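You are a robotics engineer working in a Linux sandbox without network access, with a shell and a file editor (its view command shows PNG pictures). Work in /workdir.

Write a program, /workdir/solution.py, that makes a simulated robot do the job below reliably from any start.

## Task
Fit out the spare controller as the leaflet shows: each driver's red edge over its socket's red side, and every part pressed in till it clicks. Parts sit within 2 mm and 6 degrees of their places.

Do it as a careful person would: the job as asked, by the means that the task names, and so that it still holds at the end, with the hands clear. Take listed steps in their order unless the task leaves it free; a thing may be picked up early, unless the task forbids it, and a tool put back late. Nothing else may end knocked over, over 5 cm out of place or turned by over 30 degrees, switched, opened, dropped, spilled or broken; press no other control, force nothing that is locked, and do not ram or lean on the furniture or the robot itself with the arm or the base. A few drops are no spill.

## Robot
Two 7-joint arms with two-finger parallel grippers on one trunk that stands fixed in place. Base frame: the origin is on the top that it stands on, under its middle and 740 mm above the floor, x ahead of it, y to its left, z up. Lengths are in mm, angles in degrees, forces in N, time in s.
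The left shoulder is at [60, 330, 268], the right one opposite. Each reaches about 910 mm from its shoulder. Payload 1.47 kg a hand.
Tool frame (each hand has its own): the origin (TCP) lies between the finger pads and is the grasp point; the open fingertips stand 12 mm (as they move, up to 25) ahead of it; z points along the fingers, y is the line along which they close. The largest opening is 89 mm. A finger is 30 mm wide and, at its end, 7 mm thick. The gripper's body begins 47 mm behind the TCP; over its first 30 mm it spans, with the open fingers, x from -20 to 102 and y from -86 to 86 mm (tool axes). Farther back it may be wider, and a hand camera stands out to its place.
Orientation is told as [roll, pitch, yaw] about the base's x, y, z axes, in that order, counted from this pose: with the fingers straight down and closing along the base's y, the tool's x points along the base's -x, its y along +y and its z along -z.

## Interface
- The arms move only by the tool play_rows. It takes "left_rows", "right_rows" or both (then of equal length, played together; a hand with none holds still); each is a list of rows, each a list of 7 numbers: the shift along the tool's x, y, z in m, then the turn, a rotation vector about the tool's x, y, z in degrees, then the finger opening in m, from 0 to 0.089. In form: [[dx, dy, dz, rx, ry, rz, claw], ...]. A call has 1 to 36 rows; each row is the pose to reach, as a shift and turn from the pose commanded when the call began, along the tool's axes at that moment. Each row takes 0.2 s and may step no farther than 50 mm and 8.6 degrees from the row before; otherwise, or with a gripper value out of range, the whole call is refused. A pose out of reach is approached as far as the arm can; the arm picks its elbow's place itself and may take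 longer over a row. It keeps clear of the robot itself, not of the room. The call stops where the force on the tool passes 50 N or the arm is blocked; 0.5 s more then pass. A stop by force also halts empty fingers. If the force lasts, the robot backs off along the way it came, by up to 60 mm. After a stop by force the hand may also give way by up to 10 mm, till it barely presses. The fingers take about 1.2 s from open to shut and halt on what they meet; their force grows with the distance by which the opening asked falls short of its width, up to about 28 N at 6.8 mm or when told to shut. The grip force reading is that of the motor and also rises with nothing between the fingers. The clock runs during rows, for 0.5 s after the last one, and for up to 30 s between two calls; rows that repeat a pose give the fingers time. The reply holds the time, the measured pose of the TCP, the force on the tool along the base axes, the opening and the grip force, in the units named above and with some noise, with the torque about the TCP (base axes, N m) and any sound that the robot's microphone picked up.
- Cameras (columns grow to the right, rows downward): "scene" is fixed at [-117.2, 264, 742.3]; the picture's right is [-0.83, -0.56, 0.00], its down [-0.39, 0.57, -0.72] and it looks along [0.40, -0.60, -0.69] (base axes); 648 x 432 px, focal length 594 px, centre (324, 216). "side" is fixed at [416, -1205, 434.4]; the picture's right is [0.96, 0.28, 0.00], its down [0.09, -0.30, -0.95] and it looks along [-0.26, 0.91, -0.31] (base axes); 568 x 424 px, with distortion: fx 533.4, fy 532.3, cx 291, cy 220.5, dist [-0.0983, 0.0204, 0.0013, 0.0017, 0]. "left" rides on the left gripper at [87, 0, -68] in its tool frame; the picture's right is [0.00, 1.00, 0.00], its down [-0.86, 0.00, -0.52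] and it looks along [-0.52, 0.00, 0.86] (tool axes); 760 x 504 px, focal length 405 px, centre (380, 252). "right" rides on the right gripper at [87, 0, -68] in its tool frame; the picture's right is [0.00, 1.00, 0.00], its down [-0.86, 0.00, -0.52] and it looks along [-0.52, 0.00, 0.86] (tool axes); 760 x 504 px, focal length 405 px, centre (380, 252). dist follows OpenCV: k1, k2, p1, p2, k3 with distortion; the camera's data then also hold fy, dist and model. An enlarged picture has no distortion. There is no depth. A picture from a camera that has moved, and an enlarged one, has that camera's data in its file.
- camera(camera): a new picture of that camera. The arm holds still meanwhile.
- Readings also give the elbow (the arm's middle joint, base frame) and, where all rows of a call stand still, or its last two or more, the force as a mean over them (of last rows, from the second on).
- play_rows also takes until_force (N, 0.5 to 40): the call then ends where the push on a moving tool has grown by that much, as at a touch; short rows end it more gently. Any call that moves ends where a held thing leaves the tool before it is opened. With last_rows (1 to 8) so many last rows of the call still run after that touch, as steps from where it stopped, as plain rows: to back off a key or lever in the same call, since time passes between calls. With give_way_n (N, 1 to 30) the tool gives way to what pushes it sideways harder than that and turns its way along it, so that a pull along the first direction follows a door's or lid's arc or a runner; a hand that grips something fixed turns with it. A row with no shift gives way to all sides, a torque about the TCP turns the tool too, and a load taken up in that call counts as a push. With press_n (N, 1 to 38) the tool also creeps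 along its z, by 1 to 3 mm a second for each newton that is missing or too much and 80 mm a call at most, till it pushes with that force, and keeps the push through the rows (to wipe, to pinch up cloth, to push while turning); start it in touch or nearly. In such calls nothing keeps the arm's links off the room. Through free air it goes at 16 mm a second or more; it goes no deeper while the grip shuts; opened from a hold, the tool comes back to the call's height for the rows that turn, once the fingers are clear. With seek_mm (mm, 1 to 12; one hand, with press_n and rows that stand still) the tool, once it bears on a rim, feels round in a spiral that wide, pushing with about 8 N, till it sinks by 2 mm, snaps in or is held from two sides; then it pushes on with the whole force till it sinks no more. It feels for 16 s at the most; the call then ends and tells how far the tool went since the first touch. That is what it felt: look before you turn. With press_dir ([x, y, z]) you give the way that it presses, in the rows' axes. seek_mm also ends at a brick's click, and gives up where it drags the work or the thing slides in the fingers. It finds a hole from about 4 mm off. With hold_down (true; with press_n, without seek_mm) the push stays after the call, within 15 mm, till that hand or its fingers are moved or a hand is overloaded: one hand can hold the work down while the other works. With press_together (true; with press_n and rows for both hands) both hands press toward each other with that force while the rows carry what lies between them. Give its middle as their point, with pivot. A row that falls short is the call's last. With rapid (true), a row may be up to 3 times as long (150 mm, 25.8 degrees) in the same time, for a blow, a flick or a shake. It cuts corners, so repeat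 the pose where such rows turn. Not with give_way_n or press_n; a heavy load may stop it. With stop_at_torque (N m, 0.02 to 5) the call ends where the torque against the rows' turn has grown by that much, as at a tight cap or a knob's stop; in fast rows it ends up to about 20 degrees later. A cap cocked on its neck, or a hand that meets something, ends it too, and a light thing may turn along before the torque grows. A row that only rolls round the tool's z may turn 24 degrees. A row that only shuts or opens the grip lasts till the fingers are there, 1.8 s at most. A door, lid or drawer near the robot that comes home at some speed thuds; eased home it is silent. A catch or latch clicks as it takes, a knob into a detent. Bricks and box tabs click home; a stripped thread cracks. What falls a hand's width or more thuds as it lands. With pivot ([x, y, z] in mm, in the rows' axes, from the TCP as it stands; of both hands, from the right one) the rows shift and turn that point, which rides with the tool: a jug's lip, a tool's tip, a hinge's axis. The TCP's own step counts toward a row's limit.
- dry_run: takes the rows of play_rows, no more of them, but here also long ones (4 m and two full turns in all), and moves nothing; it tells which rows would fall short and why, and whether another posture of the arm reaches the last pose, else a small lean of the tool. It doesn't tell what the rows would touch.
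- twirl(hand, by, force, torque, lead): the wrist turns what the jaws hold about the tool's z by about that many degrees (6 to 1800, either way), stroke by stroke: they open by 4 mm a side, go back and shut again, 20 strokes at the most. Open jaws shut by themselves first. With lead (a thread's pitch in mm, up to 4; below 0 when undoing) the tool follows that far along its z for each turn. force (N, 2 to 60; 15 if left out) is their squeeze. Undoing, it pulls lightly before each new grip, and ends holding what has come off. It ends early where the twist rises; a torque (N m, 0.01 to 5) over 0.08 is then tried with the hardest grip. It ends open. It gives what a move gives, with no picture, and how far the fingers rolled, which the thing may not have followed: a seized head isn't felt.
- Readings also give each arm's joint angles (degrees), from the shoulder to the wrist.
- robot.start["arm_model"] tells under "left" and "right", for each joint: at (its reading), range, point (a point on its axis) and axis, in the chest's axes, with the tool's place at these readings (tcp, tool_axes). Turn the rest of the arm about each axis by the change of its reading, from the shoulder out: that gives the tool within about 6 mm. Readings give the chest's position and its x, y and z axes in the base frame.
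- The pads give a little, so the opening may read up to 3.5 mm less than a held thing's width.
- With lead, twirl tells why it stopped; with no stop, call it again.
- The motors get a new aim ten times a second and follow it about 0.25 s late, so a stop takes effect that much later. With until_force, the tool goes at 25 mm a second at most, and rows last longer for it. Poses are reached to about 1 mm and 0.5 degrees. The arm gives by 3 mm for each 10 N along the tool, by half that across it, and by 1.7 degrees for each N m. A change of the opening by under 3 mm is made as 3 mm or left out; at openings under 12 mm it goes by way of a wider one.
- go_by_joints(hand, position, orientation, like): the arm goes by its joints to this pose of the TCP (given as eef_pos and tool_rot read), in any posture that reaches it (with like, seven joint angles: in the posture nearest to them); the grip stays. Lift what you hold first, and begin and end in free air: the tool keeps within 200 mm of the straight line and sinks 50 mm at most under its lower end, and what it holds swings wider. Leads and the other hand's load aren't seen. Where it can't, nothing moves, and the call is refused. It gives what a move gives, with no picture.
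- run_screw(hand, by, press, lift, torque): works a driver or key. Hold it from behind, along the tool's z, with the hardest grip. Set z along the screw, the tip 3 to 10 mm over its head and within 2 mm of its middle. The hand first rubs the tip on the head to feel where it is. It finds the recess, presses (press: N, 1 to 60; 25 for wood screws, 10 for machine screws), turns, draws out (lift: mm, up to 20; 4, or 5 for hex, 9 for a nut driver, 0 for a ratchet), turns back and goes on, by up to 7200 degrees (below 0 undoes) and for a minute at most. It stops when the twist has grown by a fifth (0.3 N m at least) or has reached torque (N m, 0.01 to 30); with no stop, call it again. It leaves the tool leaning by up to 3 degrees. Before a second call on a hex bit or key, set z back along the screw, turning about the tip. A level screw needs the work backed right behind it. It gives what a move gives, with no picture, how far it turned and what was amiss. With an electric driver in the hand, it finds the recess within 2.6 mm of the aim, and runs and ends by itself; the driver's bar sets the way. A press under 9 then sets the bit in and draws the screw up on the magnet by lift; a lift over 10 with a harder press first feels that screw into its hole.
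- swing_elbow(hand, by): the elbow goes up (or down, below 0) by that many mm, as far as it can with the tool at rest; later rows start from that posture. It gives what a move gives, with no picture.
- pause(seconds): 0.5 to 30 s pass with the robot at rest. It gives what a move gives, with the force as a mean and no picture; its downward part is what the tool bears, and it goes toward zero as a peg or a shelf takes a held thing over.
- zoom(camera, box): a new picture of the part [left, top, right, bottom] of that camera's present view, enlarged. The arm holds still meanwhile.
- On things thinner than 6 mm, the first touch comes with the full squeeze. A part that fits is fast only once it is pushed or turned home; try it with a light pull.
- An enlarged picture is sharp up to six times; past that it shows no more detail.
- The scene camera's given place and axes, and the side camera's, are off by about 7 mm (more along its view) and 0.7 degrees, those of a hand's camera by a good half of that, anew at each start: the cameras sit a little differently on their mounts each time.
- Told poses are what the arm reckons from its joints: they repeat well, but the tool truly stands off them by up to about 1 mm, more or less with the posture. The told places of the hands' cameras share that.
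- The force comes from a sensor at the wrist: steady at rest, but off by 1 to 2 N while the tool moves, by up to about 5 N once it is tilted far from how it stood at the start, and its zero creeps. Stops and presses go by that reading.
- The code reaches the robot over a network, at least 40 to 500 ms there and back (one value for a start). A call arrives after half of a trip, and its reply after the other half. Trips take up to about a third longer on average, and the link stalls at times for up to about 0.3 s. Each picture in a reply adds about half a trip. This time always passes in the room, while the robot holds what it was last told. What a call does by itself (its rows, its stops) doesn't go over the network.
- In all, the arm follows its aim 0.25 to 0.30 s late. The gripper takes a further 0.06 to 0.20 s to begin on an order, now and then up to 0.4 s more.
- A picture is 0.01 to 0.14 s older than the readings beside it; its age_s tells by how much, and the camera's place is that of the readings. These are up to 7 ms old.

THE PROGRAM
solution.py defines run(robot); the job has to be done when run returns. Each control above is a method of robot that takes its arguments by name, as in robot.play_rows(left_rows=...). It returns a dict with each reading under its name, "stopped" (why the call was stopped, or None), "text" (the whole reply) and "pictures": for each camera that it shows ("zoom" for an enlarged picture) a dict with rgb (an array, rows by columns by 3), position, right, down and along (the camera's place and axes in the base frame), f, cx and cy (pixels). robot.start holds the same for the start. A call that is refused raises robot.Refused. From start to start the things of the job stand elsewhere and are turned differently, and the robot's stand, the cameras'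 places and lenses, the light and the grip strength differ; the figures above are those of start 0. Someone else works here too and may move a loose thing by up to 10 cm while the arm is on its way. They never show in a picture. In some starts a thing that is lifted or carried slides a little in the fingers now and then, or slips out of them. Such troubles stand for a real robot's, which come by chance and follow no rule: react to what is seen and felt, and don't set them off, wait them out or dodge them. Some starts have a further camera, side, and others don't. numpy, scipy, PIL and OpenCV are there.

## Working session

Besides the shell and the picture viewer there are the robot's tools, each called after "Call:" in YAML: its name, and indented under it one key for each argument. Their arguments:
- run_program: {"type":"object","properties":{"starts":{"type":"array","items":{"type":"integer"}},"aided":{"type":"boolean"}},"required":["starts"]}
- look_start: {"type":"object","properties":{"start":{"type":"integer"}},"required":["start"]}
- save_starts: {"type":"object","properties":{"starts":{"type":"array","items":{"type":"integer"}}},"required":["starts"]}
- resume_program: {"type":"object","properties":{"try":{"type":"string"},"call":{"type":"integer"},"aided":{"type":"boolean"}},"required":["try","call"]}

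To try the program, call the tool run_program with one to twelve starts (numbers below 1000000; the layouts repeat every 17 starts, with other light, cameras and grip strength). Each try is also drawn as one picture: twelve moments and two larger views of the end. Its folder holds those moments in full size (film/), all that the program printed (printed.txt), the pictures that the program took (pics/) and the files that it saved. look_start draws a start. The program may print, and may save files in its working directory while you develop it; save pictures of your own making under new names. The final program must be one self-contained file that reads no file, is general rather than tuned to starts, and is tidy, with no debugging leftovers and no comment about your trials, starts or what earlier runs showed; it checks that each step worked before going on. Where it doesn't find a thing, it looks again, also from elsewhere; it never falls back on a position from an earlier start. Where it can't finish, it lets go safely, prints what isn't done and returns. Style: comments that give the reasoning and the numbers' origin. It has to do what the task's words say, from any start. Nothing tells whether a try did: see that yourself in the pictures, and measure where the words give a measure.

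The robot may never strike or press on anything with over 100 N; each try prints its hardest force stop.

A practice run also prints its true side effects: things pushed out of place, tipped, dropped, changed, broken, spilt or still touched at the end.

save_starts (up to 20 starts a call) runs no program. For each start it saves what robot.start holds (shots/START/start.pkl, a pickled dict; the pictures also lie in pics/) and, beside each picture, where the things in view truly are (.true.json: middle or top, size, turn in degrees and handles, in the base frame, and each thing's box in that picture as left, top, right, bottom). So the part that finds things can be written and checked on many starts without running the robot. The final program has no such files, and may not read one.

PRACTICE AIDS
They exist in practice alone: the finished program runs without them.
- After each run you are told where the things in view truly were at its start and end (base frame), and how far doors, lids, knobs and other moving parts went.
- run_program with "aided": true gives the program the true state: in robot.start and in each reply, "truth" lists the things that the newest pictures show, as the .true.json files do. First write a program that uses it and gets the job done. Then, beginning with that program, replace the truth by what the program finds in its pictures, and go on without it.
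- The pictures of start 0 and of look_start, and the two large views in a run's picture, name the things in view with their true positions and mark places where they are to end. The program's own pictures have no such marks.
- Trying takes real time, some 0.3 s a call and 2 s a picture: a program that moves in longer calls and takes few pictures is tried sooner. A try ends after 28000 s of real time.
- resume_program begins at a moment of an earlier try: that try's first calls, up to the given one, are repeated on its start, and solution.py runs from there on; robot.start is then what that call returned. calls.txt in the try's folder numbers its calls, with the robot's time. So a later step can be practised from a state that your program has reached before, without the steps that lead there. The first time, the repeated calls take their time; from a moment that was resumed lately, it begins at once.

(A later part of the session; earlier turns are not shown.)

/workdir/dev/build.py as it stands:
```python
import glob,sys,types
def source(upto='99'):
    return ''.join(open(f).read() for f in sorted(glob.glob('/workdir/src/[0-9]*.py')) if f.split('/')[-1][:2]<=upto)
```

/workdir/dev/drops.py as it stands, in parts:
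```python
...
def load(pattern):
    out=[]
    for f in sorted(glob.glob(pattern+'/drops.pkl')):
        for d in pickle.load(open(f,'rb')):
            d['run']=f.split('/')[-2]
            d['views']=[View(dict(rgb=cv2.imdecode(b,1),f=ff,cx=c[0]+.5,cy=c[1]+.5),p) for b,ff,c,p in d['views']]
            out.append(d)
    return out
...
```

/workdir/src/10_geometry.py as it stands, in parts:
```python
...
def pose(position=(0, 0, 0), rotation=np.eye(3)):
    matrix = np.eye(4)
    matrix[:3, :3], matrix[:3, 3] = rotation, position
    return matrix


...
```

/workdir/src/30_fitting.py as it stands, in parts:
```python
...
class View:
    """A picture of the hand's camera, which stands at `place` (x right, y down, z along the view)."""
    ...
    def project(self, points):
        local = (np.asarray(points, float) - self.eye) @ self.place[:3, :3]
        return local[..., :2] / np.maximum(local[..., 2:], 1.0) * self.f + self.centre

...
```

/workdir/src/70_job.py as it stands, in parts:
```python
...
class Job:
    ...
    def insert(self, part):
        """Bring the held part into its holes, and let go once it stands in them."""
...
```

```bash
cd /workdir && cat src/70_job.py; cat dev/make.py dev/trace.py dev/edit.py dev/sum.py
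```

```text
# ---------------------------------------------------------------- the job

SURE = 0.5  # right fits find 0.6 to 0.9 of the edges that they expect, wrong ones less than 0.4
LOOK_RISE = 33.0  # from this far above a grip, the camera sees the whole part in front of the fingers


class Job:
    def __init__(self, robot):
        self.hand = Hand(robot)
        self.parts = [Part(*step) for step in LEAFLET]
        self.board = None
        self.held = None  # the pose of the part in the fingers, in the tool frame

    def goal(self, part):
        return self.board @ part.seat

    def things(self):
        """Shapes and poses of the fingers and of all parts at rest."""
        return [self.hand.fingers()] + [(part.shape, self.goal(part) if part.home else part.place)
                                        for part in self.parts if part.home or part.place is not None]

    # Looking

    def survey(self):
        """Find the board and all loose parts anew, from as many lookouts as it takes."""
        loose = [part for part in self.parts if not part.home]
        for part in loose:
            part.place = None
        for lookout in LOOKOUTS:
            self.hand.travel([lookout])
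            self.hand.jaws(0)  # shut fingers hide only the robot's own foot
            view = self.hand.look()
            if self.board is None:
                for guesses in board_guesses(view):
                    self.board = self.identify(BOARD, guesses, 12, 3.0, tilt=1.0)
                if self.board is None:
                    continue
                self.board = self.hand.level(self.board)
                view.place = self.hand.pose @ self.hand.lens_on_tool
            # Parts rich in edges come first: a plain fuse half fits a driver of its colour.
            for kind in sorted(dict.fromkeys(part.kind for part in loose), key=lambda kind: -len(kind.shape.points)):
                self.search(view, kind, [part for part in loose if part.kind is kind and part.place is None])
            if all(part.place is not None for part in loose):
                return

    def search(self, view, kind, wanted):
        for guesses in part_guesses(view, kind):
            if not wanted:
                break
            known = [(part.shape, part.place) for part in self.parts if part.place is not None]
            taken = kind is not BRIDGE and any(covers(*thing, guesses[0][:3, 3], 3) for thing in [(BOARD, self.board), *known])
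            place = None if taken else self.identify(kind.loose, guesses, 10, kind.depth)
            if place is not None:
                # Either way round fits a part with two like ends; take the way that needs the lesser turn.
                yaw = yaw_of(self.board) + wrap(yaw_of(place) - yaw_of(self.board), kind.period)
                wanted.pop(0).place = pose(place[:3, 3], turn(z=yaw))

    def identify(self, shape, guesses, radius, depth, tilt=0.3):
        """The pose of an upright thing near the guesses, from an enlarged picture; None if it isn't there."""
        view = self.hand.zoom(apply(guesses[0], shape.corners), radius + 6)
        place, score = locate(view, shape, guesses, radius, [3, 3, depth, tilt, tilt, 6], around=[self.hand.fingers()])
        return place if score > SURE else None

    def measure(self, part, radius):
        """Fit the held part and the board in one picture, so that the camera's errors drop out between them."""
        hand = self.hand
        place = hand.pose @ self.held
        view = hand.zoom(np.r_[apply(place, part.shape.corners), apply(self.goal(part), part.shape.corners)], 14)
        place, score = find_held(view, part.shape, place, hand.fingers(), radius)
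        if score < SURE:
            raise Trouble("it is not seen in the fingers")
        self.sight_board(view, [(part.shape, place)])
        self.held = inverse(hand.pose) @ place
        return view

    def sight_board(self, view, around):
        board, score = locate(view, BOARD, [self.board], 4, [2, 2, 2, 0.3, 0.3, 0.5],
                              around=around + self.things())
        if score < SURE:
            raise Trouble("the board is not seen")
        self.board = board

    def standing(self, part):
        """How high the part stands above its seat, seen from close by; None if it isn't in its holes."""
        goal = self.goal(part)
        view = self.hand.zoom(apply(goal, part.shape.corners), 16)
        self.sight_board(view, [(part.shape, goal)])
        goal, around = self.goal(part), [(BOARD, self.board), *self.things()]
        fits = [refine([view], part.shape, goal @ pose([0, 0, rise]), [0.15, 0.15, 2, 0.5, 0.5, 0.5], around=around,
                       steps=(0.6, 0.4, 0.3)) for rise in np.arange(0, part.kind.legs)]
        scores = [support([view], part.shape, place, around) for place in fits]
        return (inverse(goal) @ fits[np.argmax(scores)])[2, 3] if max(scores) > SURE else None

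    # Handling

    def pick(self, part, goal):
        """Take the part in a grip, and with the arm in a posture, that can also bring it to `goal`."""
        hand, kind = self.hand, part.kind
        hand.jaws(kind.width + 14)
        # Next to the robot's column the wrist has to lean away from it. The way is tried with some room to spare.
        grips = [kind.grip(lean) for lean in (0, 10, 20)]
        way = [shifted(part.place, [0, 0, LOOK_RISE]), part.place @ nudge([-4, 0, -2, 0, 0, 4]),
               part.place @ nudge([-4, 0, -2, 0, 0, -4]), raised(part.place, CLEAR_LEVEL), raised(goal, CLEAR_LEVEL),
               shifted(goal, [-2, 0, -8])]
        grip = grips[hand.travel(*[[place @ grip for place in way] for grip in grips])]
        guesses = [pose([*part.place[:2, 3], kind.level], turn(z=yaw_of(part.place) + off)) for off in (0, -4, 4)]
        place = self.identify(kind.loose, guesses, 9, kind.depth)
        if place is None:
            part.place = None
            raise Trouble("it is no longer where it was seen")
        part.place = place = pose(place[:3, 3], turn(z=yaw_of(place)))
        hand.move(shifted(place @ grip, [0, 0, kind.top - kind.bite + 5]))
        if not hand.move(place @ grip, stride=5, until_force=5):
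            part.place = None
            raise Trouble("the fingers met something on their way down")
        hand.jaws(0)
        if abs(hand.width - kind.width) > 2:
            part.place = None
            raise Trouble("the fingers did not close on it")
        # The pads have centred and squared it; its height and its place along them are as seen.
        seen = inverse(hand.pose) @ place
        self.held = pose(seen[:3, 3] * [1, 0, 1], inverse(grip)[:3, :3])
        hand.holding, hand.hang, part.place = kind.width, hand.pose[2, 3] - place[2, 3] + kind.legs, None
        hand.move(shifted(hand.aim, [0, 0, 12]), stride=3)

    def carry_to(self, place):
        """The tool's pose that brings the held part's origin to that of `place`, without turning the tool."""
        return pose(place[:3, 3] - self.hand.pose[:3, :3] @ self.held[:3, 3], self.hand.aim[:3, :3])

    def offset(self, part):
        return inverse(self.goal(part)) @ self.hand.pose @ self.held

    def hover(self, part):
        """Hold the part square to the board, its legs 12 mm over their holes."""
        hand = self.hand
        above = pose([0, 0, part.kind.legs + 12])
        for _ in range(3):
            self.measure(part, 4)
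            if np.linalg.norm(turn_of(self.offset(part)) * [1, 1, 2 if part.kind is BRIDGE else 1]) < 0.8:
                return
            hand.move(self.goal(part) @ above @ inverse(self.held), stride=10)

    def feel(self, part):
        """Rest the legs on the rim of their holes and look.

        A picture tells where along a ray the part is only roughly, but the touch gives its height exactly."""
        hand, kind = self.hand, part.kind
        down, zero = -self.board[:3, 2], hand.force
        hand.move(self.carry_to(self.goal(part) @ pose([0, kind.aside, kind.legs + 5])), stride=10)
        if hand.move(self.carry_to(self.goal(part) @ pose([0, kind.aside, kind.legs - 6])), stride=1.2, until_force=3):
            raise Trouble("its legs did not meet the socket")
        hand.push(down, 0.8, 2.5, zero)
        view = self.measure(part, 1)
        place = hand.pose @ self.held
        ray = place[:3, 3] - view.eye
        excess = self.offset(part)[2, 3] - kind.legs
        if abs(excess) > 4:
            raise Trouble("it met something other than its socket")
        self.held = inverse(hand.pose) @ shifted(place, ray * excess / (ray @ down))

    def enter(self, part, shift):
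        """Lower the legs into their holes and push as hard as the grip allows. Tells whether they went in.

        Legs that found the holes' mouths sink over 1 mm under 7 N; on the rim they don't sink at all."""
        hand, legs = self.hand, part.kind.legs
        down, clicks = -self.board[:3, 2], hand.clicks
        hand.move(shifted(hand.aim, -4 * down))
        hand.move(self.carry_to(self.goal(part) @ pose([shift, 0, legs + 2.5])))
        zero = hand.force
        hand.move(self.carry_to(self.goal(part) @ pose([shift, 0, 1.5])), stride=1, until_force=5)
        # Parts begin to slide between the pads at about 23 N; tight slots yield to less while the part is rocked.
        for force, rock in ((6, 0), (13, 0), (17, 0.7), (20, 0.7), (20, 1.0), (20, 1.0), (20, 1.3), (20, 1.3), (20, 1.3)):
            depth = legs - self.offset(part)[2, 3]
            if force > 6 and depth < 0.6:
                return False
            if rock and depth < 3.2:
                hand.rock(rock)
            if hand.clicks == clicks:
                hand.push(down, 1.2, force, zero)
            if hand.clicks > clicks:
                hand.play([shifted(hand.aim, 1.5 * down)] * 2)  # the click comes just before the seat
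                return True
        rise = self.standing(part) or self.offset(part)[2, 3]  # only a picture tells a slide in the fingers
        return rise < legs - 2.3  # with less in its holes, a part falls over when let go

    def insert(self, part):
        """Bring the held part into its holes, and let go once it stands in them."""
        hand, kind = self.hand, part.kind
        hand.travel([self.goal(part) @ pose([0, 0, rise]) @ inverse(self.held) for rise in (kind.legs + 12, -3)])
        for shift in (0, 0, 0.7, -0.7, 1.4, -1.4):  # x, across the camera's view, is the least sure
            self.hover(part)
            self.feel(part)
            if self.enter(part, shift):
                return self.let_go(kind)
            hand.move(shifted(hand.aim, hand.pose[:3, 3] - hand.aim[:3, 3] + [0, 0, 12]), stride=5)
        raise Trouble("its legs do not go in")

    def let_go(self, kind):
        hand = self.hand
        hand.play([between(hand.aim, hand.pose, 0.8)])  # take off the load first
        hand.jaws(kind.width + 8)
        hand.move(shifted(hand.aim, [0, 0, LOOK_RISE]), stride=10)

    def press(self, part):
        """Push on the part's top with shut fingertips; a catch takes 35 N at the most."""
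        hand, kind = self.hand, part.kind
        over = self.goal(part) @ upright(0, 0, kind.top + fingertips(0))
        down = -self.board[:3, 2]
        hand.jaws(0)
        hand.travel([shifted(over, -10 * down), shifted(over, 8 * down)])
        zero = hand.force
        hand.move(shifted(over, 4 * down), stride=1.5, until_force=4)
        hand.push(down, 1.5, 38, zero)
        if hand.force[2] - zero[2] < 30:
            hand.play([shifted(hand.aim, 1.5 * down)] * 2)  # the click comes just before the seat
        hand.move(shifted(over, -12 * down), stride=6)
        hand.move(shifted(self.goal(part) @ kind.grip(), -LOOK_RISE * down))

    def make_way(self):
        """A bridge that stands over the board is in the way of every other part: set it down beside the board."""
        bridge = self.parts[-1]
        seats = [part.seat[:3, 3] + [x, 0, 0] for part in self.parts[:-1] if not part.home for x in (-10, 10)]
        if bridge.place is None or not seats or not covers(bridge.shape, bridge.place, apply(self.board, seats), 18):
            return
        self.pick(bridge, bridge.place)
        self.set_down(bridge)

    def set_down(self, part):
        """Stand the held part on the table beyond the board, as near to it as the other parts allow."""
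        hand = self.hand
        others = np.array([other.place[:3, 3] for other in self.parts if other.place is not None]).reshape(-1, 3)
        spots = [pose([*apply(self.board, [x, y, 0])[:2], part.kind.legs], turn(z=yaw_of(self.board)))
                 for x in (75, 95, 115) for y in (0, 25, -25, 50, -50)]
        spot = next((spot for spot in spots if not covers(part.shape, spot, others, 35)), spots[0])
        hand.travel([shifted(spot, [0, 0, rise]) @ inverse(self.held) for rise in (10, -4)])
        hand.move(shifted(hand.aim, [0, 0, -18]), stride=2, until_force=4)
        part.place = pose([*(hand.pose @ self.held)[:2, 3], part.kind.legs], spot[:3, :3])
        self.let_go(part.kind)

    def fit(self, part):
        if part.place is None:
            self.survey()
        if part.place is None:
            raise Trouble("it is not found")
        self.make_way()
        self.pick(part, self.goal(part))
        clicks = self.hand.clicks
        self.insert(part)
        if self.hand.clicks == clicks:
            self.press(part)
        for _ in range(3):
            rise = self.standing(part)
            if rise is None:
                raise Trouble("it is not seen in its holes")
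            if rise < 0.7:
                part.home = True
                return
            self.press(part)
        raise Trouble("it does not go home")

    def run(self):
        hand = self.hand
        hand.take_posture(FLIPPED_LEFT)
        hand.travel([LOOKOUTS[0]])
        hand.calibrate()
        for part in self.parts:
            for _ in range(5):
                try:
                    self.fit(part)
                    break
                except Trouble as trouble:
                    print(f"{part.name}: {trouble}")
                    if hand.holding:
                        return
                    hand.jaws(part.kind.width + 14)
            else:
                break
        hand.retire()


def run(robot):
    job = Job(robot)
    job.run()
    left = [part.name for part in job.parts if not part.home]
    print("Not done: " + ", ".join(left) if left else "All ten parts are pressed home.")
import sys; sys.path.insert(0,'/workdir/dev')
from build import source
s=source()
if len(sys.argv)>1:
    s+=open('/workdir/dev/logwrap.py').read()+''.join(open(f).read() for f in sys.argv[1:])
else: s=s.rstrip()+'\n'
open('/workdir/solution.py','w').write(s)
compile(s,'solution.py','exec')
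import traceback as _tb
_shots=[]
def _fmt(a):
    if isinstance(a,Part): return a.name
    if isinstance(a,Kind): return a.name
    if isinstance(a,np.ndarray) and a.shape==(4,4): return f'{a[:3,3]}{turn_of(a)}'
    if isinstance(a,(View,Shape,list)): return type(a).__name__
    if isinstance(a,float): return f'{a:.2f}'
    return str(a)
def _wrap(cls,name,after=None):
    f=getattr(cls,name)
    def g(self,*a,**k):
        log('>>',name,*map(_fmt,a))
        try: r=f(self,*a,**k)
        except Trouble as e:
            log('<< TROUBLE',name,e); raise
        log('<<',name,_fmt(r),after(self,*a) if after else '')
        return r
    setattr(cls,name,g)
_locate=locate
def locate(view,shape,guesses,radius,*a,**k):
    t=_time.process_time(); p,s=_locate(view,shape,guesses,radius,*a,**k)
    log(f'   locate pic{_spy.npic} n={len(shape.low)} g={len(guesses)} r={radius} -> {_fmt(p)} s={s:.2f} d={p[:3,3]-guesses[0][:3,3]} cpu={_time.process_time()-t:.1f}')
    _shots.append((_spy.npic,view.f,view.centre,view.place,view.size,shape.low,shape.high,shape.paints,shape.radii,p,s))
    return p,s
_off=lambda j,p,*a:'off '+_fmt(j.offset(p))
for _n in [n for n in vars(Job) if not n.startswith('_') and n not in ('goal','things','offset','carry_to','identify','search','sight_board','run')]:
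    _wrap(Job,_n,_off if _n in ('measure','feel','enter') else (lambda j,p,*a:'held '+_fmt(j.held)) if _n=='pick' else None)
_wrap(Hand,'calibrate',lambda h:_fmt(h.lens_on_tool))
_states={}
_init=Job.__init__
def _snap(job,n):
    h=job.hand
    _states[n]=_pickle.dumps(dict(job={k:v for k,v in vars(job).items() if k not in('hand','parts')},hand={k:v for k,v in vars(h).items() if k not in('robot','lens')},
        lens=(h.lens.f,h.lens.centre,h.lens.size),parts=[{k:v for k,v in vars(p).items() if k not in('kind','shape')} for p in job.parts]))
def _init2(job,robot):
    if 'STATE' in globals():
        st=_pickle.loads(STATE); job.parts=[Part(*s) for s in LEAFLET]; vars(job).update(st['job'])
        for p,d in zip(job.parts,st['parts']): vars(p).update(d)
        h=job.hand=Hand.__new__(Hand); vars(h).update(st['hand']); h.robot=robot
        h.lens=View.__new__(View); h.lens.f,h.lens.centre,h.lens.size=st['lens']
    else: _init(job,robot)
    robot.hook=lambda n:_snap(job,n)
Job.__init__=_init2
_run=run
def run(robot):
    global _spy
    _spy=Spy(robot)
    try: globals().get('experiment',_run)(_spy)
    except Exception:
        log(_tb.format_exc()); print(_tb.format_exc()[-300:])
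    _pickle.dump(_states,open('states.pkl','wb'))
    _pickle.dump(_shots,open('fits.pkl','wb'))
def sub(p,*pairs):
    p='/workdir/src/'+p; s=open(p).read()
    for a,b in pairs:
        assert s.count(a)==1,(p,a,s.count(a)); s=s.replace(a,b)
    open(p,'w').write(s)
"""python3 dev/sum.py runs/018_* : one line per part"""
import sys,re
for run in sys.argv[1:]:
    L=open(run+'/log.txt').read().split('\n'); print('==',run.split('/')[-1],[l for l in open(run+'/printed.txt').read().split('\n') if l][-1:][0][:90] if open(run+'/printed.txt').read().strip() else '')
    cur=[];F=0;n='';last=None
    for l in L:
        m=re.match(r'#(\d+) ',l)
        if m: n=m[1]
        m=re.search(r' F=\[[^,]*,[^,]*, ([^\]]*)\]',l)
        if m: F=float(m[1])
        if l.startswith('>> fit'):
            name=l[7:].replace(' driver in socket','').replace(' fuse in the','').replace(' holder','').replace(' in its socket','').replace('fan ','').replace(' in its posts','')
            if name!=last: cur.append('|'+name+'#'+n)
            last=name
        elif l.startswith('>> survey'): cur.append('S')
        elif l.startswith('>> set_down'): cur.append('SETDOWN')
        elif 'go_by_joints' in l and int(n)>3: cur.append('J')
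        elif l.startswith('<< enter'): cur.append(('e' if 'True' in l else 'MISS')+re.search(r'off \[\s*\S+\s+\S+\s+([^\]\s]+)',l)[1][:4])
        elif l.startswith('<< standing'): cur.append('s'+l.split()[2][:4])
        elif l.startswith('>> press'): cur.append('P')
        elif l.startswith('<< TROUBLE fit'): cur.append('!['+l[15:]+' #'+n+']')
        elif 'Error' in l: cur.append(l)
        m=re.search(r'heard: ([^\']*)',l)
        if m: cur.append(f'{m[1].replace("snap","*")}{F:.0f}')
    print(' '.join(cur))
```

```bash
cd /workdir && cat dev/truth.py; python3 dev/truth.py | cut -c1-260; cat dev/logwrap.py dev/drop.py dev/drops.py dev/lying.py
```

```text
import json,glob
def truth(n):
    T=[]
    for f in sorted(glob.glob(f'/workdir/shots/{n}/pics/*.true.json')):
        d=json.load(open(f))
        for t in (d if isinstance(d,list) else d.get('things',d)):
            if not any(u['name']==t['name'] and u['centre']==t['centre'] for u in T): T.append(t)
    return T
if __name__=='__main__':
  for n in range(17):
    T=truth(n)
    s=f'{n}: '
    for key,ab in (('blue stepper','B'),('gold stepper','G'),('red fuse','r'),('blue fuse','b'),('yellow fuse','y'),('relay','R'),('bridge','BR'),('controller leaf','L')):
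        for t in T:
            if key in t['name']: s+=f"{ab}({t['centre'][0]:.0f},{t['centre'][1]:.0f},{(t['yaw']+90+180)%360-180:.0f}) "
    print(s)
0: B(137,-131,0) B(188,-80,0) B(241,-130,0) G(189,-130,0) G(136,-81,0) r(283,-473,-18) b(195,-444,-18) y(239,-458,-18) R(326,-487,-18) BR(391,-396,-1) 
1: B(232,-239,4) B(281,-186,4) B(336,-232,4) G(284,-236,4) G(229,-190,4) r(375,-568,17) b(287,-595,17) y(331,-581,17) R(419,-555,17) BR(377,-378,30) L(588,-387,-5) 
2: B(181,-239,-6) B(238,-195,-6) B(284,-251,-6) G(232,-245,-6) G(186,-190,-6) r(304,-584,-23) b(219,-548,-23) y(261,-566,-23) R(346,-602,-23) BR(369,-406,3) L(539,-379,8) 
3: B(241,-240,-10) B(301,-199,-10) B(343,-258,-10) G(292,-249,-10) G(250,-190,-10) r(171,-607,-14) b(81,-584,-14) y(126,-596,-14) R(215,-618,-14) BR(314,-430,-18) 
4: B(193,-248,-5) B(249,-203,-5) B(297,-257,-5) G(245,-252,-5) G(198,-198,-5) r(336,-573,-2) b(244,-569,-2) y(290,-571,-2) R(382,-575,-2) BR(375,-411,-9) 
5: B(134,-230,-11) B(194,-191,-11) B(236,-250,-11) G(185,-240,-11) G(143,-181,-11) r(234,-578,4) b(142,-585,4) y(188,-582,4) R(280,-575,4) BR(342,-405,0) 
6: B(284,-258,-1) B(337,-209,-1) B(388,-260,-1) G(336,-259,-1) G(285,-208,-1) r(207,-599,-1) b(115,-597,-1) y(161,-598,-1) R(253,-600,-1) BR(366,-442,-31) 
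7: B(180,-141,-11) B(241,-102,-11) B(282,-161,-11) G(231,-151,-11) G(189,-92,-11) r(307,-525,-24) b(223,-487,-24) y(265,-506,-24) R(349,-544,-24) BR(331,-320,2) 
8: B(139,-252,-8) B(197,-209,-8) B(242,-266,-8) G(190,-259,-8) G(146,-202,-8) r(182,-569,10) b(92,-585,10) y(137,-577,10) R(228,-561,10) BR(383,-342,-27) 
9: B(254,-244,5) B(302,-189,5) B(358,-235,5) G(306,-239,5) G(250,-194,5) r(341,-579,26) b(258,-619,26) y(299,-599,26) R(382,-559,26) BR(372,-414,11) 
10: B(148,-250,3) B(197,-198,3) B(252,-245,3) G(200,-248,3) G(145,-200,3) r(249,-606,26) b(166,-646,26) y(207,-626,26) R(290,-586,26) BR(312,-438,-18) 
11: B(237,-239,-13) B(299,-202,-13) B(338,-262,-13) G(287,-250,-13) G(248,-190,-13) r(343,-568,17) b(255,-596,17) y(299,-582,17) R(387,-555,17) BR(353,-401,-4) 
12: B(182,-256,13) B(222,-196,13) B(284,-233,13) G(233,-244,13) G(171,-207,13) r(262,-615,9) b(171,-630,9) y(216,-623,9) R(307,-608,9) BR(361,-401,13) 
13: B(266,-244,-8) B(325,-202,-8) B(369,-259,-8) G(318,-251,-8) G(273,-195,-8) r(279,-589,-19) b(192,-559,-19) y(236,-574,-19) R(323,-604,-19) BR(377,-396,13) 
14: B(141,-159,8) B(185,-103,8) B(244,-145,8) G(192,-152,8) G(134,-110,8) r(283,-516,-25) b(199,-477,-25) y(241,-497,-25) R(325,-535,-25) BR(352,-299,-2) L(558,-315,16) 
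15: B(177,-263,-7) B(235,-219,-7) B(280,-275,-7) G(229,-269,-7) G(183,-213,-7) r(203,-611,-8) b(112,-598,-8) y(157,-605,-8) R(248,-618,-8) BR(347,-493,-17) 
16: B(138,-142,-10) B(198,-102,-10) B(241,-160,-10) G(189,-151,-10) G(147,-93,-10) r(313,-465,20) b(226,-497,20) y(270,-481,20) R(356,-450,20) BR(358,-294,11) L(561,-298,5) 


# ================= dev only
import pickle as _pickle, time as _time
np.set_printoptions(precision=2, suppress=True, linewidth=170)
_LOG = open('log.txt', 'w')
def log(*a):
    print(*a, file=_LOG, flush=True)
class Spy:
    def __init__(s, robot):
        s._r = robot; s.start = robot.start; s.Refused = robot.Refused; s.n = 0; s.hook = None; s.npic = 0; s.shots = []; s.verbose = True
    def __getattr__(s, name):
        f = getattr(s._r, name)
        def call(**kw):
            if s.hook: s.hook(s.n)
            s.n += 1
            opts = {k: (v if not k.endswith('rows') or k == 'last_rows' else f"{len(v)}x..{np.array(v[-1])*[1e3,1e3,1e3,1,1,1,1e3]}") for k, v in kw.items()}
            try:
                r = f(**kw)
            except Exception as e:
                log(f'#{s.n} {name} {opts} REFUSED {e}'); raise
            if name in ('camera', 'zoom'):
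                s.npic = s.n; log(f'#{s.n} {name} {kw.get("camera")}')
            elif name == 'dry_run':
                log(f'#{s.n} dry {opts} -> {r["text"][:260]!r}')
            else:
                known = ('time_s', 'left_', 'right_', 'chest')
                extra = [l for l in r['text'].split('\n') if not l.startswith(known)]
                log(f'#{s.n} {name} {opts} t={r.get("time_s")} p={r["right_eef_pos"]} r={r["right_tool_rot"]} F={r["right_contact_force"]} T={r["right_torque"]} w={r["right_width"]} g={r["right_grip_force"]} q={np.round(r["right_joint angles"]).astype(int).tolist()} stop={r["stopped"]} {extra}')
            return r
        return call
_tools=[]
_zoom=Hand.zoom
def _z(h,*a):
    _tools.append((h.width,h.pose)); return _zoom(h,*a)
Hand.zoom=_z
def experiment(robot):
    j=Job(robot); h=j.hand
    rng=np.random.default_rng(int(abs(robot.start['pictures']['scene']['position'][0])*100))
    h.take_posture(FLIPPED_LEFT); h.travel([LOOKOUTS[0]]); h.calibrate()
    j.survey(); j.make_way()
    out=[]; rng0=rng.random()
    for i,part in enumerate(j.parts):
        try:
            if i in ([0,2] if j.board[1,3]<-350 and rng0<0.5 else [0,1,2,3,4] if rng0>0.6 else [0]): j.fit(part); continue
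            if part.place is None: continue
            start=part.place
            j.pick(part,j.goal(part))
            target=j.goal(part)@pose([0,0,part.kind.legs+12])@inverse(j.held); level=CLEAR_LEVEL+h.hang
            a,b=raised(h.aim,level),raised(target,level)
            h.move(a,stride=20)
            n=int(gap(a,b)[0]/20)+1; k=rng.integers(max(1,n//3),n+1)
            rows=h.rows([between(a,b,min(s/n,1)) for s in range(1,k+3)])
            for r in rows[max(k-2,0):]: r[6]=(h.holding+5)/1000
            rep=h.read(robot.play_rows(right_rows=rows)); h.aim=h.pose
            lost=h.pose[:3,3].copy()
            h.jaws(part.kind.width+14); h.travel([LOOKOUTS[0]]); h.jaws(0)
            r=robot.camera(camera='right'); wide=View(r['pictures']['right'],h.pose@h.lens_on_tool)
            name=part.kind.name.replace('driver','stepper driver').replace('relay','bed relay')
            known=[(k,j.goal(p) if p.home else p.place) for k,p in enumerate(j.parts) if p.home or p.place is not None]
            old=[apply(p,j.parts[k].shape.middle) for k,p in known]+[np.array(o['truth']['centre']) for o in out]
            T=[t for t in r['truth'] if t['name']==name]
            if not T: log('DROP unseen'); continue
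            t=max(T,key=lambda t:min(np.linalg.norm(np.array(t['centre'])-o) for o in old))
            spot=np.array([*t['centre'][:2],12])+[*rng.normal(0,3,2),0]
            views=h.look_round(spot,110 if i==9 else 30)
            log('DROP',part.name,t['centre'],t['tilt'])
            pack=lambda v:(cv2.imencode('.png',v.rgb)[1],v.f,v.centre,v.place)
            out.append(dict(index=i,spot=spot,lost=lost,views=[pack(v) for v in views+[wide]],board=j.board,truth=t,all=r['truth'],known=known,fingers=list(_tools[-3:])))
        except Trouble as e:
            print(part.name,e); h.jaws(60)
        _pickle.dump(out,open('drops.pkl','wb'))
    h.travel([LOOKOUTS[0]]); h.jaws(0); h.look()
import sys,pickle,glob; sys.path.insert(0,'/workdir/dev')
from show import *
def load(pattern):
    out=[]
    for f in sorted(glob.glob(pattern+'/drops.pkl')):
        for d in pickle.load(open(f,'rb')):
            d['run']=f.split('/')[-2]
            d['views']=[View(dict(rgb=cv2.imdecode(b,1),f=ff,cx=c[0]+.5,cy=c[1]+.5),p) for b,ff,c,p in d['views']]
            out.append(d)
    return out
if __name__=='__main__':
    D=load(sys.argv[1]); ims=[]
    for k,d in enumerate(D):
        im=d['views'][0].rgb[...,::-1].copy(); cv2.putText(im,f"{k}:t{d['truth']['tilt']}",(5,50),0,1.8,(0,255,255),4); ims.append(im)
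    sheet(ims,'/tmp/s.png',6,0.31)
import sys,time; sys.path.insert(0,'/workdir/dev')
from drops import *
D=load(sys.argv[1]); parts=[Part(*s) for s in LEAFLET]
sel=[int(a) for a in sys.argv[2:]] or range(len(D))
def one(k):
    d=D[k]; kind=parts[d['index']].kind; white=table_colour(d['views'][3]); t=time.process_time()
    known=[(BOARD,d['board']),(TRAY,d['board'])]+[(parts[i].shape,p) for i,p in d['known']]
    p,s=find_lying(d['views'][:3],white,kind,d['spot'],known)
    if p is None: return k,None,f"{k} {kind.name} none"
    e=apply(p,kind.shape.middle)-d['truth']['centre']; tilt=np.degrees(np.arccos(p[2,2]))
    return k,p,f"{k} {kind.name} s={s:.2f} err={np.linalg.norm(e):.1f} tilt {tilt:.0f}/{d['truth']['tilt']} cpu={time.process_time()-t:.0f}"+(' BAD' if np.linalg.norm(e)>2.5 or abs(tilt-d['truth']['tilt'])>8 else '')
if __name__=='__main__':
    import multiprocessing as mp; cv2.setNumThreads(0)
    R=mp.Pool(2).map(one,sel,1); ims=[]
    print('\n'.join(' | '.join(r[2] for r in R[i:i+2]) for i in range(0,len(R),2)))
    pickle.dump({k:p for k,p,_ in R},open('/tmp/lying.pkl','wb'))
    for k,p,_ in R[:5]:
        for v in D[k]['views'][:3]: ims.append(draw(v,parts[D[k]['index']].shape,p) if p is not None else v.rgb[...,::-1])
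    sheet(ims,'/tmp/s.png',3,0.5)
```

View /workdir/start0/pics/000_side.png

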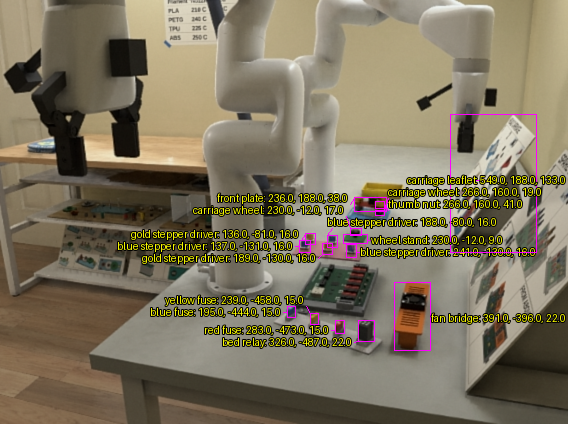

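View /workdir/start0/pics/000_scene.png

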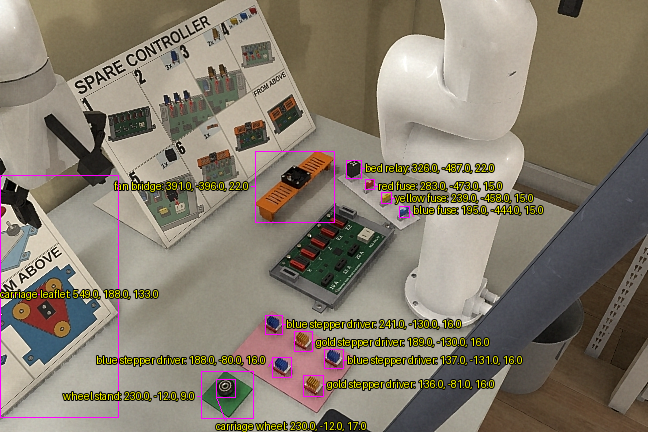

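```bash
cd /workdir
cat dev/show.py | head -30; cat > /tmp/edge.py <<'E'
import sys,pickle; sys.path.insert(0,'/workdir/dev')
from show import *
ims=[]
for n,by in ((0,-305),(7,-305),(1,-405),(10,-405)):
    st=pickle.load(open(f'/workdir/shots/{n}/start.pkl','rb')); p=st['pictures']['scene']
    v=View(p,pose(p['position'],np.array([p['right'],p['down'],p['along']]).T))
    xs,ys=np.meshgrid(np.arange(-150,650,2.),np.arange(50,-850,-2.))
    px=v.project(np.dstack([xs,ys,0*xs])).astype(np.float32)
    im=cv2.remap(v.rgb,px,None,cv2.INTER_LINEAR)[...,::-1].copy()
    for y in (by,by-315): cv2.line(im,(0,int((50-y)/2)),(400,int((50-y)/2)),(0,0,255),1)
    for x in (0,414): cv2.line(im,(int((x+150)/2),0),(int((x+150)/2),450),(0,255,0),1)
    ims.append(im)
cv2.imwrite('/tmp/s.png',np.hstack(ims))
E
python3 /tmp/edge.py
```

```text
"""python3 dev/show.py RUN cols scale pic [pic...] : pictures with the logged fits drawn in (pic<0: bare)"""
import sys,pickle,glob; sys.path.insert(0,'/workdir/dev')
from build import source
exec(source())
np.set_printoptions(precision=2,suppress=True,linewidth=170)
def fits(run):
    out={}
    for n,f,c,place,size,lo,hi,pa,ra,p,s in pickle.load(open(run+'/fits.pkl','rb')):
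        out.setdefault(n,[]).append((f,c,place,list(zip(lo,hi,pa,ra)),p,s))
    return out
def picture(run,n):
    calls=[int(l.split()[0][1:]) for l in open(run+'/log.txt') if l.startswith('#') and l.split()[1] in ('zoom','camera')]
    files=sorted((f for f in glob.glob(run+'/pics/*.png') if not f.split('/')[-1].startswith('000')),key=lambda f:int(f.split('/')[-1].split('_')[0]))
    return cv2.imread(files[calls.index(n)])
def view_of(run,n,F):
    f,c,place=F[n][0][:3]; return View(dict(rgb=picture(run,n)[...,::-1],f=f,cx=c[0]+.5,cy=c[1]+.5),place)
def draw(view,shape,place,around=(),img=None):
    im=view.rgb[...,::-1].copy() if img is None else img
    e=Edges(view,shape,place,around)
    if not len(e.index): return im
    o,w=e.match(view,0.3); t=e.normals[:,::-1]*[1,-1]*e.reach[:,None]*0.6
    for p,d,ww in zip(e.pixels,t,w):
        cv2.line(im,tuple(np.round((p-d)*16).astype(int)),tuple(np.round((p+d)*16).astype(int)),(0,255,0) if ww>0.2 else (255,0,255),1,cv2.LINE_AA,4)
    return im
def sheet(ims,out,cols=2,sc=1):
    ims=[cv2.resize(i,(int(760*sc),int(504*sc)),interpolation=cv2.INTER_AREA) for i in ims]
    while len(ims)%cols: ims.append(ims[0]*0)
    cv2.imwrite(out,np.vstack([np.hstack(ims[i:i+cols]) for i in range(0,len(ims),cols)]))
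if __name__=='__main__':
    run=sys.argv[1]; F=fits(run); ims=[]
```

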